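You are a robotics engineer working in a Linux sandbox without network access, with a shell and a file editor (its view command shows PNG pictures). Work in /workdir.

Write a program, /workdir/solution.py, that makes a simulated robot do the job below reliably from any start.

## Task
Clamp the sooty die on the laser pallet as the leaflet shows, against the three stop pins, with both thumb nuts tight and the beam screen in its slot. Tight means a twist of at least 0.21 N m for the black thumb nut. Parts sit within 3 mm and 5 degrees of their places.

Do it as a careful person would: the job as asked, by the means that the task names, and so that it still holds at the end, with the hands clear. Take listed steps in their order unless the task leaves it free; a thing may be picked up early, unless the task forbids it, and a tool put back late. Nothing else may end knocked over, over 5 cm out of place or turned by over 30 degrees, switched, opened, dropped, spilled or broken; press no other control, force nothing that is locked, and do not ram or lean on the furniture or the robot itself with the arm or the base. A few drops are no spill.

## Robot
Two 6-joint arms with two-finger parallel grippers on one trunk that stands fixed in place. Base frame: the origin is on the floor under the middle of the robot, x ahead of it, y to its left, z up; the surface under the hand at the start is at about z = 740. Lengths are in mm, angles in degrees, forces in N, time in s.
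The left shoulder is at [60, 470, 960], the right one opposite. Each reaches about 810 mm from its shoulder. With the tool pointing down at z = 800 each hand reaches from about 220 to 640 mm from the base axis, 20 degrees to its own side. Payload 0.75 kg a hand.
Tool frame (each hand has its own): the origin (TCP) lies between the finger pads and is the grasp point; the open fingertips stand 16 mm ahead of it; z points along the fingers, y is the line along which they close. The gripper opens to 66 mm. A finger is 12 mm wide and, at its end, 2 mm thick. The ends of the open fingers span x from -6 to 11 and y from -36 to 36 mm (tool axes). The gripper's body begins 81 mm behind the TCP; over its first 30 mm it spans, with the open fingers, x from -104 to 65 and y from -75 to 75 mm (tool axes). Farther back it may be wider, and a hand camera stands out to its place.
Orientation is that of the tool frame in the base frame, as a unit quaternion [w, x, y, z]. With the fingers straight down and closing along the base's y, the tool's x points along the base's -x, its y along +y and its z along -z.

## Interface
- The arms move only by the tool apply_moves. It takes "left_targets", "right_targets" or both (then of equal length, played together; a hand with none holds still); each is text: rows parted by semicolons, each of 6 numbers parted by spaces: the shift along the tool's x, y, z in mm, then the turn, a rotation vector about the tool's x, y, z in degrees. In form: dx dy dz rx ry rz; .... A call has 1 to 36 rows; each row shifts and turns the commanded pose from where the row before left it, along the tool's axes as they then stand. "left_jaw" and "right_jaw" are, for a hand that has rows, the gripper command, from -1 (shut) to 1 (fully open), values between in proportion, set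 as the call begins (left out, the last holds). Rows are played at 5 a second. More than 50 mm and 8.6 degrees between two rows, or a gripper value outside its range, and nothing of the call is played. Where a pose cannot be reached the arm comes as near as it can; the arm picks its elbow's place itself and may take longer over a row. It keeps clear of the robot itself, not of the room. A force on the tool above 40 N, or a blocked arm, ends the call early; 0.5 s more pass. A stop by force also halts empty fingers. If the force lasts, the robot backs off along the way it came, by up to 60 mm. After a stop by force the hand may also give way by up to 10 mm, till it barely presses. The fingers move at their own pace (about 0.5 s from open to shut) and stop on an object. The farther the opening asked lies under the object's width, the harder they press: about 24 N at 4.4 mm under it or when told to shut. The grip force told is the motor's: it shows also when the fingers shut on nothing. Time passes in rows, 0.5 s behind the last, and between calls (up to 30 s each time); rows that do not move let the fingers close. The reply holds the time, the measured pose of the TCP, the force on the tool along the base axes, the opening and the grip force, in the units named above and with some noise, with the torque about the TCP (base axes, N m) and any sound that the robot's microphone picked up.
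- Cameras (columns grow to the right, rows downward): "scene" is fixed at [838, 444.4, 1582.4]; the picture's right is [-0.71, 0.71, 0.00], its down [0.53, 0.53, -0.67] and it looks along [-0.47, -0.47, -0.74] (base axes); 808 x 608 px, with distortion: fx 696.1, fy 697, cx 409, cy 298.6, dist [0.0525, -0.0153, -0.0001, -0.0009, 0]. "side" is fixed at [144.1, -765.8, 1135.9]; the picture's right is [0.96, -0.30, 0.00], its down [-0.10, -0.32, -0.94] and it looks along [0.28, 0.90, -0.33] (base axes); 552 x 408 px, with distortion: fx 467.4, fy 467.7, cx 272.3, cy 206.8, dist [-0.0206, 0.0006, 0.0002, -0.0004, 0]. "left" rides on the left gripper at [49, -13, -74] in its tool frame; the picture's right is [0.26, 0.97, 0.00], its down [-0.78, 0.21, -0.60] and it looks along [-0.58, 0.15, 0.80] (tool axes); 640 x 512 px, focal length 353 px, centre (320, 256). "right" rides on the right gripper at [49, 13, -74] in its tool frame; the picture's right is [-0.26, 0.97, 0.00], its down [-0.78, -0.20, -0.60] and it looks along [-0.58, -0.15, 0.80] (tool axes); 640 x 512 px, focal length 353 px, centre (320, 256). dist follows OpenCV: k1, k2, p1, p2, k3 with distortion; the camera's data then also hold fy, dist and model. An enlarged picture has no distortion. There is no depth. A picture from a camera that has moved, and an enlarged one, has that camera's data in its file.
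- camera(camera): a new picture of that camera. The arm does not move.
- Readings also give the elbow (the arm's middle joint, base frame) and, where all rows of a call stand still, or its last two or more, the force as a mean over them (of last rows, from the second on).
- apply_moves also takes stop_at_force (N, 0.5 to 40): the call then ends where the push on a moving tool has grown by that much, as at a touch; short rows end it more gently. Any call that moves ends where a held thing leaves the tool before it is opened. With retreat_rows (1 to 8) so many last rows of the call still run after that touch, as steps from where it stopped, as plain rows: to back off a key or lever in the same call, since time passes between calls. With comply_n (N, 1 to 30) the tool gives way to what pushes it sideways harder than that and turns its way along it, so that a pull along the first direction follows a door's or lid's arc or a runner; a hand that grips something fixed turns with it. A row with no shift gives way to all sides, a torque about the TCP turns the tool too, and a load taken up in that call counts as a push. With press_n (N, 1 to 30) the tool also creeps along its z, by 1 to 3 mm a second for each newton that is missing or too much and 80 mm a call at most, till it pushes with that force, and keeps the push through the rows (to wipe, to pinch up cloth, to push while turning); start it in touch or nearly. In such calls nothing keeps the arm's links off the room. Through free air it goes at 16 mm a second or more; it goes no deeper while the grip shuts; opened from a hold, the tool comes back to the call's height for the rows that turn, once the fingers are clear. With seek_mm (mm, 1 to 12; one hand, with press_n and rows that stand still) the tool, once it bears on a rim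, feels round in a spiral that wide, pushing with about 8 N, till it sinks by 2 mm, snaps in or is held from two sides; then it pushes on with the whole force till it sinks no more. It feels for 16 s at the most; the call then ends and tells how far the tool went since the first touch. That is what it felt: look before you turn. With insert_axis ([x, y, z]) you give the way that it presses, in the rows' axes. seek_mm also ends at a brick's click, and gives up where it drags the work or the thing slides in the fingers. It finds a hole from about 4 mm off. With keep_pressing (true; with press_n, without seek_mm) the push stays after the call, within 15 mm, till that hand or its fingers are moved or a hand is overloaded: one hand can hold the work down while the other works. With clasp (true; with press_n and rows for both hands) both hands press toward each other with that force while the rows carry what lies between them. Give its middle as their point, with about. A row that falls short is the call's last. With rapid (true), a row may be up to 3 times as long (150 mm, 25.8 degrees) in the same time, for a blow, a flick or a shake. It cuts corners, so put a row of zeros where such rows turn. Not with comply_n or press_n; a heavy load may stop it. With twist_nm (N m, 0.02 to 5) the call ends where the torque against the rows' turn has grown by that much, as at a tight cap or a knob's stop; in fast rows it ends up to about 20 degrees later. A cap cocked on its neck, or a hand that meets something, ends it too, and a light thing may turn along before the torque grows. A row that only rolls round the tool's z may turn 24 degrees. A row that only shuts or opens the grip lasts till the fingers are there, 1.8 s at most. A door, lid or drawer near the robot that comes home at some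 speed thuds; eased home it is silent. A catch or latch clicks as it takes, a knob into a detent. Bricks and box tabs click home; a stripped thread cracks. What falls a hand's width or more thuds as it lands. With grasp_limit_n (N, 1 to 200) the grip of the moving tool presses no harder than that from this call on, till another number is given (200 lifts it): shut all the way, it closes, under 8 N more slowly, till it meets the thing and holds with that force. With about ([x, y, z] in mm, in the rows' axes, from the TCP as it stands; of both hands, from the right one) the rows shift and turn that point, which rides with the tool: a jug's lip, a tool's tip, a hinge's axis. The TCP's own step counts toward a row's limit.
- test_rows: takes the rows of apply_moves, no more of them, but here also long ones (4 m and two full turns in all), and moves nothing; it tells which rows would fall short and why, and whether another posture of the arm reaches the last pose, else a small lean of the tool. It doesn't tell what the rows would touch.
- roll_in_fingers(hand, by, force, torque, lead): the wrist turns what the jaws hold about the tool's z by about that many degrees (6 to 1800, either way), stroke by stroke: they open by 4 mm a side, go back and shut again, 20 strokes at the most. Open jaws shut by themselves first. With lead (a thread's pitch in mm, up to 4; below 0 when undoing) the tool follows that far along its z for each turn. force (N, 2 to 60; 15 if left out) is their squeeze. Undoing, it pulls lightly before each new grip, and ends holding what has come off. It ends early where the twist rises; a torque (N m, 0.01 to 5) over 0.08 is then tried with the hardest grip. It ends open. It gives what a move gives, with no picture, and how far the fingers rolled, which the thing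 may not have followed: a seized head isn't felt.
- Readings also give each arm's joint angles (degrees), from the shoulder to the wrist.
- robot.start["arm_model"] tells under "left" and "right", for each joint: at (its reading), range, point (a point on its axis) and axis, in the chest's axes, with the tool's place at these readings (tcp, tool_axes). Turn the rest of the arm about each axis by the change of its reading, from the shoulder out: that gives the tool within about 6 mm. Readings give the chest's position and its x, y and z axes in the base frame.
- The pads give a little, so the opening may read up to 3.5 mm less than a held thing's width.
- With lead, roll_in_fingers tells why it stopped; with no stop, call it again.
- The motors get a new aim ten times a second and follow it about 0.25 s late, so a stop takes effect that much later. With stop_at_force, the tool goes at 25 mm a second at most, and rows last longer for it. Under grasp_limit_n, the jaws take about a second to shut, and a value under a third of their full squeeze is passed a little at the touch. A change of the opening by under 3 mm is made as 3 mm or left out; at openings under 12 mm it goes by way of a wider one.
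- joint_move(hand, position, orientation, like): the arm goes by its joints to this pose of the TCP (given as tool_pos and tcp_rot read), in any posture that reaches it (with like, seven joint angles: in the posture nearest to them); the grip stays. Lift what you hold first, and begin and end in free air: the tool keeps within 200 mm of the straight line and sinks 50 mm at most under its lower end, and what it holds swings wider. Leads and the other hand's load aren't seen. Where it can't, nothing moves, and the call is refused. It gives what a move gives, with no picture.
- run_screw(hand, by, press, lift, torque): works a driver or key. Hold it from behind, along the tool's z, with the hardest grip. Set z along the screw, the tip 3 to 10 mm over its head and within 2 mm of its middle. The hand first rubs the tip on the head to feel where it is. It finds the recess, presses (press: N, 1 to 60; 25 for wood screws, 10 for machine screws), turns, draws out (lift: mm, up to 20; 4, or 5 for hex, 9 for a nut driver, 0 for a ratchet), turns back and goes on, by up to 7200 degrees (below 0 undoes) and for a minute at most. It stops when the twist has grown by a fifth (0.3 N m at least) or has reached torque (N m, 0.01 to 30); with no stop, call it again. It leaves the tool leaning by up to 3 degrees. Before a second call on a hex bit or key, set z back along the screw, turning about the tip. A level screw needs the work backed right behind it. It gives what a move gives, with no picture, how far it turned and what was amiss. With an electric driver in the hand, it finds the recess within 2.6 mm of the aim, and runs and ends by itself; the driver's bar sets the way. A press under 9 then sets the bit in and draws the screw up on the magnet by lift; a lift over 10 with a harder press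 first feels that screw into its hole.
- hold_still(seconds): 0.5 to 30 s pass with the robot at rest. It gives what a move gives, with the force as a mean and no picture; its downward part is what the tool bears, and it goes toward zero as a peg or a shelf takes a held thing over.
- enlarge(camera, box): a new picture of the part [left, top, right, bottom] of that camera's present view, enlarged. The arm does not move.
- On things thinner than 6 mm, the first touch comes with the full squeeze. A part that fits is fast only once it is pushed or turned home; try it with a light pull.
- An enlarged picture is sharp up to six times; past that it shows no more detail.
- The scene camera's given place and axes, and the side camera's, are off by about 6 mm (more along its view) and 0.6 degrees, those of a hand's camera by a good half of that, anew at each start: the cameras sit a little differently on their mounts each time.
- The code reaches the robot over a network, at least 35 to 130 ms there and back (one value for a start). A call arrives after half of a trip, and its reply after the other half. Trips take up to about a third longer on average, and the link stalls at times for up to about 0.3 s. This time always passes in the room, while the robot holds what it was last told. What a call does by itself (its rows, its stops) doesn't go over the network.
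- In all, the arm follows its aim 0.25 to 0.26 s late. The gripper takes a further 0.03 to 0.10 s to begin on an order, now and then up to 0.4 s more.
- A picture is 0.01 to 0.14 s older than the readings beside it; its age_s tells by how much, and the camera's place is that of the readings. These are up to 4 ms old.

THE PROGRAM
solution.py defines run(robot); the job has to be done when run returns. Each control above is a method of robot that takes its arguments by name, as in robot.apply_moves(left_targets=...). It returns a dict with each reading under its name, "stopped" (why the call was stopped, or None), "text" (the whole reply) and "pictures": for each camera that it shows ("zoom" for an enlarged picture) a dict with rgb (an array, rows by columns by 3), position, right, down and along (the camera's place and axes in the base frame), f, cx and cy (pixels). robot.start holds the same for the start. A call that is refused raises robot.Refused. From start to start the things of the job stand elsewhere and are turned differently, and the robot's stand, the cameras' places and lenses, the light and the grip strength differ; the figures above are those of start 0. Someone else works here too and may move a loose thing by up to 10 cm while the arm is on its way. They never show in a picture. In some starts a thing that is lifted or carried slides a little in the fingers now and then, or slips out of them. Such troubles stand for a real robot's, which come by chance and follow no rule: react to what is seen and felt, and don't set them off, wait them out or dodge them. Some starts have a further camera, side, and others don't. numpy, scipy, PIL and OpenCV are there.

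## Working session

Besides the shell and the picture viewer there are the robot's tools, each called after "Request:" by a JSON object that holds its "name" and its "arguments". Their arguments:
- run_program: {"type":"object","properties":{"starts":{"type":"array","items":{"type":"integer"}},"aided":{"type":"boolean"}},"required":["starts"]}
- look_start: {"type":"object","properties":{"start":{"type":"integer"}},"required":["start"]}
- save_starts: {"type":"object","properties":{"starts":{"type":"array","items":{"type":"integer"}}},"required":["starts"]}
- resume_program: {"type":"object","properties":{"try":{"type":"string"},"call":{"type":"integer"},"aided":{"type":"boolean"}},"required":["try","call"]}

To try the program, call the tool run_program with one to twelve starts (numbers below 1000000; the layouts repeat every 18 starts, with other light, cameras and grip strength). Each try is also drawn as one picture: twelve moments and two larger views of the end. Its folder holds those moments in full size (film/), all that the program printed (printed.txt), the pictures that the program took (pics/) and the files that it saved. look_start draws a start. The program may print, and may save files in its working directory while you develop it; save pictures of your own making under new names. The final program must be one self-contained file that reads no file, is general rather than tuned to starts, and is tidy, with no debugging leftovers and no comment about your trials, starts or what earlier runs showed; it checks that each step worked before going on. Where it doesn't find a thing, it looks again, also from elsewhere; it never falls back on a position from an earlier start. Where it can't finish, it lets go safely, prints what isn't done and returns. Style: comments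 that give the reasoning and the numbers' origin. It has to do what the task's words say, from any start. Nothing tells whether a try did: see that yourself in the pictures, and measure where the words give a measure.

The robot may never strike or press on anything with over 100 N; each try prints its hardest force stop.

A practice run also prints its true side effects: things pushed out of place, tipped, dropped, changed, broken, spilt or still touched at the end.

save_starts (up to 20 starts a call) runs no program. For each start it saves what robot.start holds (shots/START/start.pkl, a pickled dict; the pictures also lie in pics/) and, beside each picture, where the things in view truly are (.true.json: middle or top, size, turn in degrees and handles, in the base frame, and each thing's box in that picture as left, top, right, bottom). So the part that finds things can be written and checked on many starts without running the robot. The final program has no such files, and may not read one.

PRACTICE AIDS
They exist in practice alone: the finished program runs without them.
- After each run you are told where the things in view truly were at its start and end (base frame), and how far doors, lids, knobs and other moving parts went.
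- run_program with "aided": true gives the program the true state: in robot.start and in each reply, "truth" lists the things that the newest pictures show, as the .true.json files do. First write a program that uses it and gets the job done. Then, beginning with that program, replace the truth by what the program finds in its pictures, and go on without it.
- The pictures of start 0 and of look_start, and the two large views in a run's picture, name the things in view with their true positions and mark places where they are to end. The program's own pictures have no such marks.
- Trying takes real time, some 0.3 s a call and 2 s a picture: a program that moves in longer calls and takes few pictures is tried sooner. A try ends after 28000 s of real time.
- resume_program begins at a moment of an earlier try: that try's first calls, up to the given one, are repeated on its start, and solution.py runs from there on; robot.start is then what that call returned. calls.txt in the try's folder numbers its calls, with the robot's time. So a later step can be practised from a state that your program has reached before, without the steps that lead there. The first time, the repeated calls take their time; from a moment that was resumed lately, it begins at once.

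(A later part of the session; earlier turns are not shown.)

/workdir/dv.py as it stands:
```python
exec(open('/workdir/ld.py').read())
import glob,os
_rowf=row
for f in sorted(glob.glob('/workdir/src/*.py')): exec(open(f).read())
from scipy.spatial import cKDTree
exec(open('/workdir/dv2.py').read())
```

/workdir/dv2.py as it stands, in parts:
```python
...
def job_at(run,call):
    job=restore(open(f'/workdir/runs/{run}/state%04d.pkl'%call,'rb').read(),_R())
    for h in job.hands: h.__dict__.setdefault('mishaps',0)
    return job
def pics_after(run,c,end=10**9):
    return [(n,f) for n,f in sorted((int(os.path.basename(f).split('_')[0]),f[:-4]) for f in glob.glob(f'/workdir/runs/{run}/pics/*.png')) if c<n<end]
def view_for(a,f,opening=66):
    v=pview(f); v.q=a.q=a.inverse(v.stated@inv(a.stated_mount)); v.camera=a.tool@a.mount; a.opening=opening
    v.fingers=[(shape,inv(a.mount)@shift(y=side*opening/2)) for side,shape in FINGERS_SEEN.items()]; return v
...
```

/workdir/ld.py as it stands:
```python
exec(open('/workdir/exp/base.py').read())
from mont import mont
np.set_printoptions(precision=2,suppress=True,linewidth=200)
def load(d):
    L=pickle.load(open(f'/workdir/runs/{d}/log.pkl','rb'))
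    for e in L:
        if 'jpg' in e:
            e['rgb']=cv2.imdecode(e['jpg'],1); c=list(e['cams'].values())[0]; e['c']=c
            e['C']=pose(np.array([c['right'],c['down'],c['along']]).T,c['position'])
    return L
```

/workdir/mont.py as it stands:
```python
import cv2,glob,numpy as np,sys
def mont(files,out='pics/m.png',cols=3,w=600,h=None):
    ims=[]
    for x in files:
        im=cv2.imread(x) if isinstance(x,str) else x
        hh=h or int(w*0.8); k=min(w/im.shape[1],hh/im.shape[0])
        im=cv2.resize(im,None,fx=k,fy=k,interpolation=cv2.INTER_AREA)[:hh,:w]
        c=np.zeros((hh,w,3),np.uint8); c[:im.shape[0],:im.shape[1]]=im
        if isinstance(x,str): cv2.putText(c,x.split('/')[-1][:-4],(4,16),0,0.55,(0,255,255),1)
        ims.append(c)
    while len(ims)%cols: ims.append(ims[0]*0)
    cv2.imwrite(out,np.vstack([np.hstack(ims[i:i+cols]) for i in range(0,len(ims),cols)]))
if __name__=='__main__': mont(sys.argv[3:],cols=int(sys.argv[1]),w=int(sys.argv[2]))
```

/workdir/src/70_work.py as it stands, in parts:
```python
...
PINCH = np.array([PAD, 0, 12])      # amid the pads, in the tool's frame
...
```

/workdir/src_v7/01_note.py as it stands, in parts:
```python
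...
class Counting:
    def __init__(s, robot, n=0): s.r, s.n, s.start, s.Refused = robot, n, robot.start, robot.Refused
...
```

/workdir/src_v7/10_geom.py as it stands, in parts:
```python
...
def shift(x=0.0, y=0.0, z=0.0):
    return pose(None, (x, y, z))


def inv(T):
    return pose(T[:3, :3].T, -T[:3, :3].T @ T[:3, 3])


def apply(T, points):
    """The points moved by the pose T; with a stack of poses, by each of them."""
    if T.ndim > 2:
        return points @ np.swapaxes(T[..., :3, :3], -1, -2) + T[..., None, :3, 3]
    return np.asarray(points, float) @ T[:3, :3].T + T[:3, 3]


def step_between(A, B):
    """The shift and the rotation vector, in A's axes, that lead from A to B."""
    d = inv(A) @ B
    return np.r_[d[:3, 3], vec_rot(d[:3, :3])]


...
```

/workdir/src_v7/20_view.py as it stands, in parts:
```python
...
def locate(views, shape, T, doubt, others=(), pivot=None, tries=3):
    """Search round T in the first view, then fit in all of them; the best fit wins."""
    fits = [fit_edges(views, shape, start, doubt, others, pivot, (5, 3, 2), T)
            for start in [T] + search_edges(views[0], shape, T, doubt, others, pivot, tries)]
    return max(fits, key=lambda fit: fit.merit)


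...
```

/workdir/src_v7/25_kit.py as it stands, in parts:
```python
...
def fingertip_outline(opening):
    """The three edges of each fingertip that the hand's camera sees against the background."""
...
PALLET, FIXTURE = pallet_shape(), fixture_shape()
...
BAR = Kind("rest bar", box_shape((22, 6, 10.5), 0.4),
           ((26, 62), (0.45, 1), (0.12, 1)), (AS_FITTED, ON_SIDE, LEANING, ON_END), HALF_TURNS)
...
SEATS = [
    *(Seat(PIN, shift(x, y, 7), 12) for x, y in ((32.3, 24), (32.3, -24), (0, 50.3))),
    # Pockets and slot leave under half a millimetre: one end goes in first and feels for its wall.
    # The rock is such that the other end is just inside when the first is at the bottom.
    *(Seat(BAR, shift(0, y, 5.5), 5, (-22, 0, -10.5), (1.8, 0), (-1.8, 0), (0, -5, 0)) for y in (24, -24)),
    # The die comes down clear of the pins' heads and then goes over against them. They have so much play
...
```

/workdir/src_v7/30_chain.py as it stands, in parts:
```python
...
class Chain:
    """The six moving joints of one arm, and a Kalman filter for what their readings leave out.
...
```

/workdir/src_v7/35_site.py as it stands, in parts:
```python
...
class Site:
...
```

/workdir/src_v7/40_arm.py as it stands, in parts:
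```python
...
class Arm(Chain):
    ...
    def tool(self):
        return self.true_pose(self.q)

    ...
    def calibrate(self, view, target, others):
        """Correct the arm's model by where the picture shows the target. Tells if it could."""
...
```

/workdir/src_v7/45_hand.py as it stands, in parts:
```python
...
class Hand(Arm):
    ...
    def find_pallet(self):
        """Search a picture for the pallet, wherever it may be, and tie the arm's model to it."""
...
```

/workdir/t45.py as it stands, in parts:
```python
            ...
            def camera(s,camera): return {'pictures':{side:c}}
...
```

View /workdir/pics/m.png

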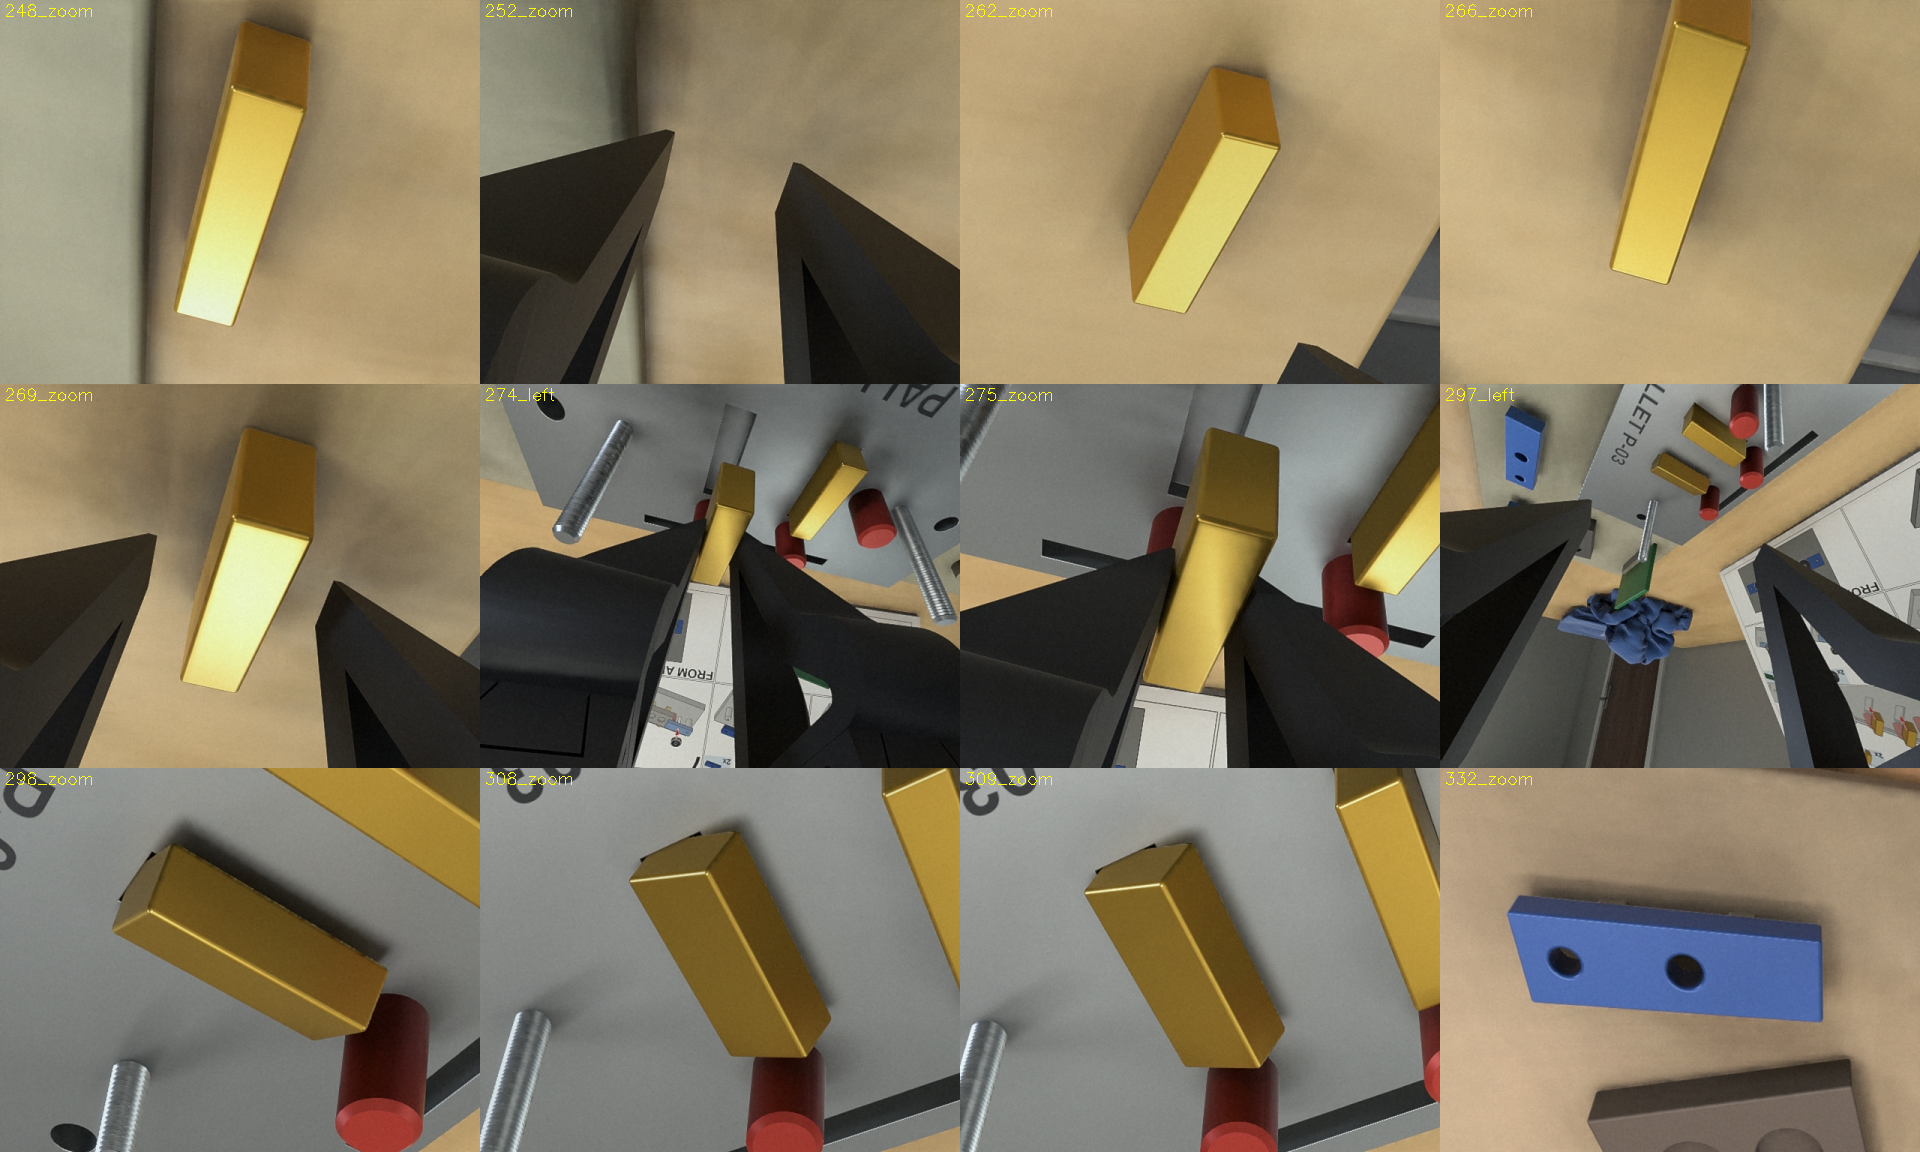

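```bash
cd /workdir; cat > solution.py <<'EOF'
def run(robot):
    print({k: v for k, v in robot.start.items() if k.startswith('left') or k in ('t', 'stopped')})
    robot.camera(camera='left')
    robot.enlarge(camera='left', box=[200, 40, 440, 232])
    r = robot.camera(camera='scene')
    import numpy as np
    p = r['pictures']['scene']
    d = np.array([524, 56, 780]) - np.array(p['position'])
    z = d @ np.array(p['along'])
    u, v = p['f'] * (d @ np.array(p['right'])) / z + p['cx'], p['f'] * (d @ np.array(p['down'])) / z + p['cy']
    robot.enlarge(camera='scene', box=[int(u - 60), int(v - 45), int(u + 60), int(v + 45)])
    robot.camera(camera='right')
EOF
```

```text
(no output)
```

Request:
{"name": "resume_program", "arguments": {"try": "022_start123", "call": 250}}

```text
start 123: the program ran to its end; ended at 471 s after 5 calls; force stops 0; side effects: lp rest1 is still touched; picture: runs/023_start123/film.png
truly, at the start (base frame, mm): stop pin middle [545.0, 459.0, 759.0], turned -116.0 degrees; stop pin middle [621.0, 391.0, 759.0], turned 106.0 degrees; stop pin middle [562.0, 253.0, 771.0], turned -90.0 degrees; sooty die middle [476.0, -136.0, 761.0], turned 102.0 degrees; rest bar middle [487.0, 353.0, 762.0], turned 118.0 degrees; heel post middle [589.0, 429.0, 767.0], turned 158.0 degrees; strap clamp middle [410.0, -15.0, 766.0], turned -90.0 degrees; rest bar middle [465.0, 416.0, 750.0], turned 82.0 degrees; heel post middle [616.0, 343.0, 767.0], turned -129.0 degrees; strap clamp middle [410.0, -148.0, 766.0], turned -90.0 degrees; beam screen middle [572.0, -148.0, 787.0], turned -90.0 degrees; black thumb nut middle [410.0, 219.0, 759.0], turned 109.0 degrees; black thumb nut middle [393.0, 97.0, 759.0], turned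 -171.0 degrees; cream kit board middle [482.0, 80.0, 754.0], turned -90.0 degrees; laser pallet middle [524.0, 80.0, 794.0], turned -90.0 degrees
truly, at the end (base frame, mm): stop pin middle [557.0, 56.0, 779.0], turned -115.0 degrees; stop pin middle [524.0, 130.0, 779.0], turned 96.0 degrees; stop pin middle [557.0, 104.0, 779.0], turned 139.0 degrees; sooty die middle [476.0, -136.0, 761.0], turned 102.0 degrees; rest bar middle [524.0, 104.0, 777.0], turned -90.0 degrees; heel post middle [589.0, 429.0, 767.0], turned 158.0 degrees; strap clamp middle [410.0, -15.0, 766.0], turned -90.0 degrees; rest bar middle [524.0, 54.0, 782.0], turned 91.0 degrees; heel post middle [616.0, 343.0, 767.0], turned -129.0 degrees; strap clamp middle [410.0, -148.0, 766.0], turned -90.0 degrees; beam screen middle [572.0, -148.0, 787.0], turned -90.0 degrees; black thumb nut middle [410.0, 219.0, 759.0], turned 109.0 degrees; black thumb nut middle [393.0, 97.0, 759.0], turned -171.0 degrees; laser pallet middle [524.0, 80.0, 794.0], turned -90.0 degrees; cream kit board middle [482.0, 80.0, 754.0], turned -90.0 degrees; pallet leaflet middle [772.0, 110.0, 873.0], turned -84.0 degrees
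{'stopped': None, 't': 470.5, 'left_tool_pos': [528.3, 60.2, 796.5], 'left_tcp_rot': [0.227, -0.004, 0.974, 0.023], 'left_wrist_force': [-0.5, 2.4, 7.8], 'left_torque': [-0.18, 0.0, -0.1], 'left_gripper_width': 11.2, 'left_gripper_force': 33.1, 'left_joint angles': [47.8, 56.5, 0.0, 53.0, -25.2, 56.9, 59.7], 'left_elbow': [249.9, 260.1, 1075.9], "left joints allow a turn about the tool's z of": [230.0, -110.0]}
```

```bash
cd /workdir; cp final_v7.py solution.py; python - <<'EOF'
import glob,re,numpy as np
num=lambda s:[float(x) for x in re.findall(r'-?\d+\.?\d*(?:e-?\d+)?',s)]
rows=[]
for f in sorted(glob.glob('runs/019_*/notes.txt')+glob.glob('runs/02[01]_*/notes.txt')):
    L=open(f).read().split('\n'); cur=None; downs=[]; st=[]
    for l in L:
        if ' MOVE ' in l: cur=l; downs=[]; st=[]
        elif cur and 'rest bar' in cur.split('[')[0] and ('(0, 24)' in cur or '(0, -24)' in cur):
            if ' settle ' in l: st.append(num(l.split('settle')[1])[:3])
            if ' down ' in l:
                v=num(l.split('down')[1])
                if downs and v[0]>downs[-1][0]: rows.append((f[5:16],downs,st,'RETRY')); downs=[]
                downs.append(v)
            if (' PLACED ' in l or 'TROUBLE' in l) and downs: rows.append((f[5:16],downs,st,l[11:].strip()[:110])); downs=[]
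H=[]
for f,d,st,r in rows:
    d=np.array(d); ok='PLACED rest bar the rest' in r
    H.append((ok,d[-1,3],d[1,2]))
    if not ok or d[-1,3]>0.8 or abs(d[1,2])>.8: print(f,len(d),'y',d[:,2].round(1),'z',d[:,3].round(1),r[:70])
H=np.array(H); print(len(H),np.percentile(H[H[:,0]>0,1],[0,5,25,50,75,95,100]),'y sd',H[:,2].std())
EOF
python mont.py 3 640 runs/023_start123/pics/00[1-9]*.png; ls runs/023_start123/pics/
```

```text
019_start37 7 y [-0.5 -1.5 -1.9 -1.9 -2.  -1.9 -2. ] z [5.2 5.  4.7 4.7 4.7 4.4 4.4] RETRY
019_start39 8 y [ 0.2 -0.5  0.1  0.5  0.5  0.5  0.4  0.4] z [6.7 3.2 2.6 1.3 1.2 1.2 1.2 0.9] PLACED rest bar None [ 0.45 -0.01  2.45  2.25 -6.86  0.02]
019_start40 7 y [-1.  -0.8  0.3  0.1  0.2  0.2  0.2] z [ 6.7  5.6  3.2  0.5 -0.1 -0.1 -0.1] PLACED rest bar the rest bar at (0, 24) on the pallet [-0.35 -0.01 -0.
019_start45 7 y [-0.6 -2.1  0.1  0.2 -0.7  0.2  0.2] z [ 7.6  5.8  3.2 -0.3  2.4 -0.4 -0.9] PLACED rest bar the rest bar at (0, -24) on the pallet [-0.49  0.   -0
020_start47 7 y [ 0.2 -1.2 -0.8 -1.1 -1.1 -0.5 -0.5] z [5.5 5.8 3.7 2.9 2.7 0.9 0.2] PLACED rest bar the rest bar at (0, -24) on the pallet [-0.39 -0.02 -0
020_start49 7 y [0.6 1.  0.5 0.3 0.4 0.3 0.2] z [ 6.3  4.6  2.3 -0.1 -0.2 -0.2 -0.3] PLACED rest bar the rest bar at (0, -24) on the pallet [-0.5  -0.03 -0
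020_start50 7 y [-0.2 -0.8 -0.2 -0.3 -0.3 -0.4 -0.4] z [ 6.   4.6  1.2  0.5  0.2  0.4 -0.1] PLACED rest bar the rest bar at (0, 24) on the pallet [-0.49 -0.05  0.
020_start52 7 y [ 0.9 -0.9 -0.2 -0.6 -0.8 -0.6 -0.8] z [ 5.1  4.2  1.1  0.2  0.2  0.1 -0. ] PLACED rest bar the rest bar at (0, 24) on the pallet [-0.04 -0.05 -0.
020_start55 7 y [-0.  -1.   0.2  0.3  0.2  0.5  0.2] z [ 6.   5.2  1.8 -0.1 -0.   0.3 -0. ] PLACED rest bar the rest bar at (0, 24) on the pallet [-0.39 -0.03 -0.
020_start59 7 y [-0.6 -1.4 -0.3 -0.   0.2 -0.6 -0.4] z [7.6 6.6 1.9 0.4 0.2 0.2 0. ] PLACED rest bar the rest bar at (0, -24) on the pallet [-0.69 -0.03  0
021_start54 8 y [-0.2 -0.   0.2  0.1  0.1  0.2  0.1 -0.1] z [ 7.   6.4  4.5  1.1  1.4  1.4  1.3 -0.1] PLACED rest bar None [ 0.3  -0.04  2.66  2.12 -6.8   0.15]
021_start54 7 y [-0.3 -1.9 -0.2  0.2 -0.6 -0.6 -0.6] z [6.1 6.2 2.2 0.4 0.4 0.7 0.5] PLACED rest bar the rest bar at (0, -24) on the pallet [-0.35 -0.02 -0
021_start58 7 y [-1.1 -1.4 -0.2 -0.2  0.2  0.3  0.1] z [ 6.8  4.9  2.4 -0.  -0.4 -0.2 -0.4] PLACED rest bar the rest bar at (0, 24) on the pallet [-0.32 -0.01 -0.
021_start60 7 y [-0.7 -1.2 -1.1 -0.1 -0.2 -0.1 -0.3] z [ 6.8  4.2  4.2  0.8 -0.1 -0.7 -1. ] PLACED rest bar the rest bar at (0, -24) on the pallet [-0.31 -0.02 -0
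70 [-2.17  -1.08  -0.465 -0.11   0.195  0.55   0.7  ] y sd 0.6195498036346017
292_left.json
292_left.png
293_zoom.json
293_zoom.png
294_scene.json
294_scene.png
295_zoom.json
295_zoom.png
296_right.json
296_right.png[ WARN:0@0.017] global loadsave.cpp:275 findDecoder imread_('runs/023_start123/pics/00[1-9]*.png'): can't open/read file: check file path/integrity
Traceback (most recent call last):
  File "/workdir/mont.py", line 13, in <module>
    if __name__=='__main__': mont(sys.argv[3:],cols=int(sys.argv[1]),w=int(sys.argv[2]))
                             ~~~~^^^^^^^^^^^^^^^^^^^^^^^^^^^^^^^^^^^^^^^^^^^^^^^^^^^^^^^
  File "/workdir/mont.py", line 6, in mont
    hh=h or int(w*0.8); k=min(w/im.shape[1],hh/im.shape[0])
                                ^^^^^^^^
AttributeError: 'NoneType' object has no attribute 'shape'
```

View /workdir/pics/m.png

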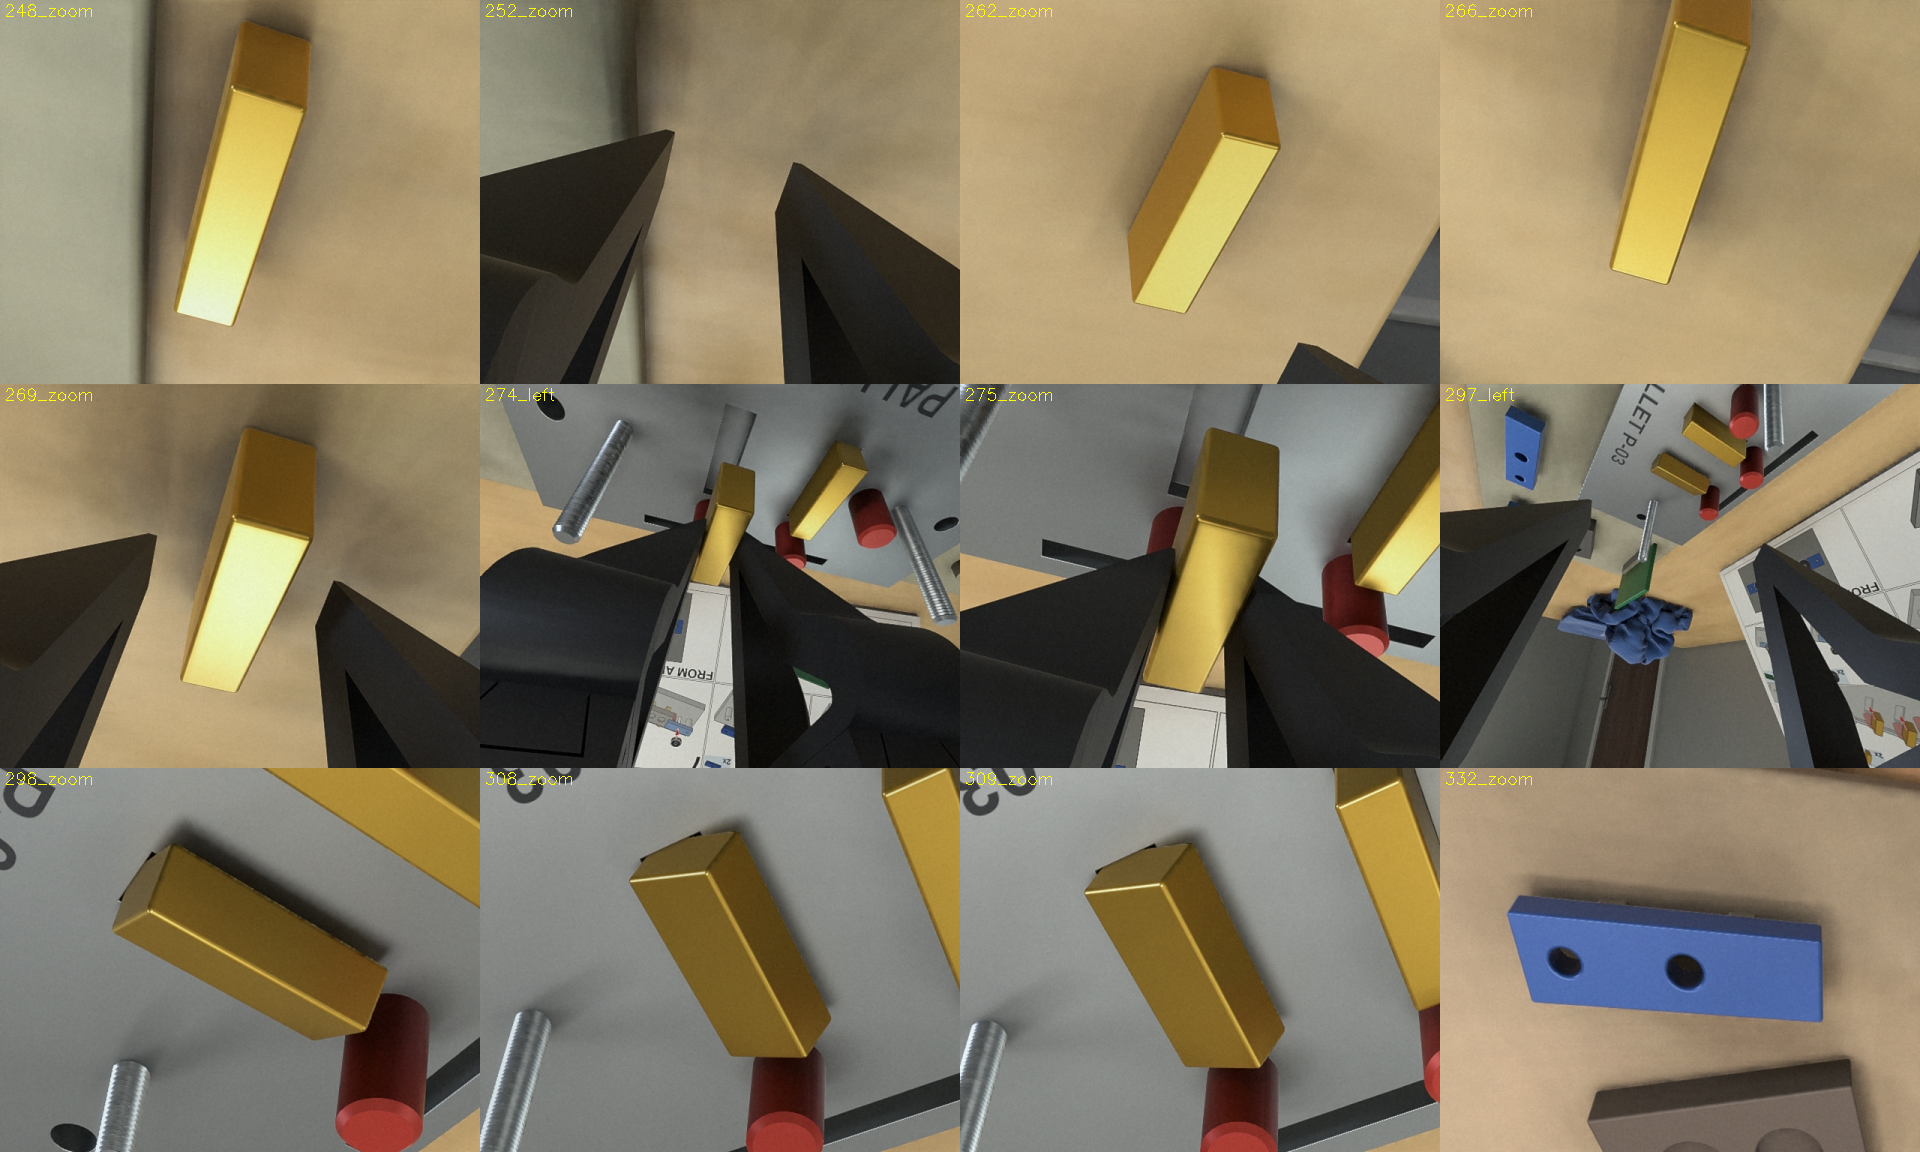

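```bash
cd /workdir; R=runs/023_start123/pics; python mont.py 3 640 $R/292_left.png $R/293_zoom.png $R/295_zoom.png
cat > t75.py <<'EOF'
exec(open('dv.py').read())
run='022_start123'; R=f'runs/{run}/pics/'
import json
class RB:
    Refused=Exception
    start=dict(left_tool_pos=[528.3,60.2,796.5],left_tcp_rot=[0.227,-0.004,0.974,0.023],left_gripper_width=66,left_wrist_force=[0,0,0])
site=Site(); 
job=job_at('020_start51',32); h=job.hands[0]; site=job.site   # same layout, other errors
p=json.load(open(R+'000_left.json')); print(p.keys())
EOF
python t75.py; cat runs/022_start123/pics/275_zoom.json; cat $R/292_left.json
```

```text
dict_keys(['position', 'right', 'down', 'along', 'f', 'cx', 'cy', 'age_s'])
{"position": [459.5, 45.6, 882.2], "right": [-0.2573, 0.9659, -0.0297], "down": [0.5255, 0.1656, 0.8346], "along": [0.811, 0.1991, -0.5501], "f": 755.3, "cx": 325.4, "cy": 383.4, "age_s": 0.029}{"position": [451.9, 44.2, 840.5], "right": [-0.2488, 0.9657, -0.0733], "down": [0.4278, 0.1774, 0.8863], "along": [0.869, 0.1891, -0.4573], "f": 352.9, "cx": 320.0, "cy": 256.0, "age_s": 0.049}
```

View /workdir/pics/m.png

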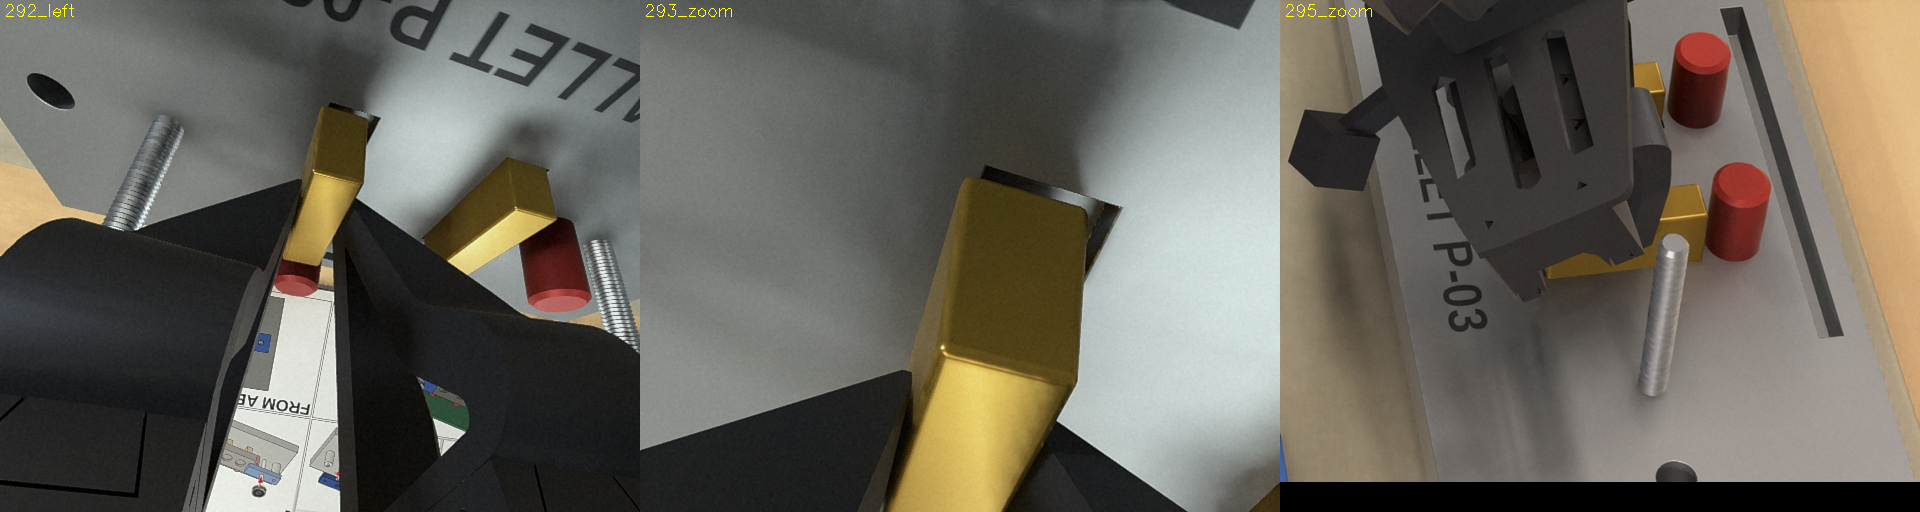

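```bash
cd /workdir; cat > t75.py <<'EOF'
exec(open('dv.py').read())
run='022_start123'; R=f'runs/{run}/pics/'
job=job_at('020_start51',32); h=job.hands[0]; site=job.site
Chain.__init__(h,-1); h.mount=h.stated_mount
v=view_for(h,R+'009_zoom',36); v.camera,v.fingers=h.stated_mount,[]
fit=locate([v],fingertip_outline(36),np.eye(4),(4,4,5,.3,.3,.3),pivot=v.camera); print(fit.share); h.mount=inv(fit.pose)@v.camera
h.look=lambda: view_for(h,R+'011_left'); print(h.find_pallet())
for n,f in pics_after(run,11,275):
    if 'left' in f:
        v=view_for(h,f,66 if n!=274 else 11.2); ok=h.calibrate(v,FIXTURE if n<100 else PALLET,[])
z=view_for(h,R+'275_zoom',11.2)
S=SEATS[4].pose
fit=locate([z],BAR.shape,shift(z=37)@S,(3,2,6,2,5,2)); print('bar',fit.share,fit.count,step_between(S,fit.pose))
hold=inv(h.tool)@fit.pose; print('pinch in bar',apply(inv(hold),PINCH))
v=view_for(h,'runs/023_start123/pics/292_left',11.2)
T=h.tool@hold; print('model at the end',step_between(S,T),'lead',apply(T,(-22,0,-10.5))-SEATS[4].lead)
h.calibrate(v,PALLET,[(BAR.shape,T)]); T=h.tool@hold;print('after calibrating',step_between(S,T),'lead',apply(T,(-22,0,-10.5))-SEATS[4].lead)
z=view_for(h,'runs/023_start123/pics/293_zoom',11.2)
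for d in [(0.5, 1.5, 0.5, 2, 0.8, 2), (2.5, 1.5, 2.5, 2, 5, 2)]:
    fit=locate([z],BAR.shape,T,d,[(FIXTURE,np.eye(4))],h.tool@shift(*PINCH)); print('seen',fit.share,fit.count,step_between(S,fit.pose),apply(fit.pose,(-22,0,-10.5))-SEATS[4].lead)
EOF
python t75.py
```

```text
0.9463087248322147
True
bar 0.8722222222222222 157 [ 2.2   1.19 38.28  0.29  0.52 -0.15]
pinch in bar [-0.24  0.12  4.1 ]
model at the end [ 0.89 -1.44  4.74 -0.6  -5.74  0.06] lead [ 2.05 -1.58  2.59]
after calibrating [ 1.17 -1.74  4.38 -0.62 -5.75  0.06] lead [ 2.33 -1.89  2.23]
seen 0.5445544554455446 55 [ 2.19 -0.58  5.01  0.22 -4.95  2.12] [ 3.19 -1.33  3.15]
seen 0.8163265306122449 80 [ 4.73 -0.43  0.94 -1.37  0.7   0.42] [ 4.6  -0.84  1.22]
```

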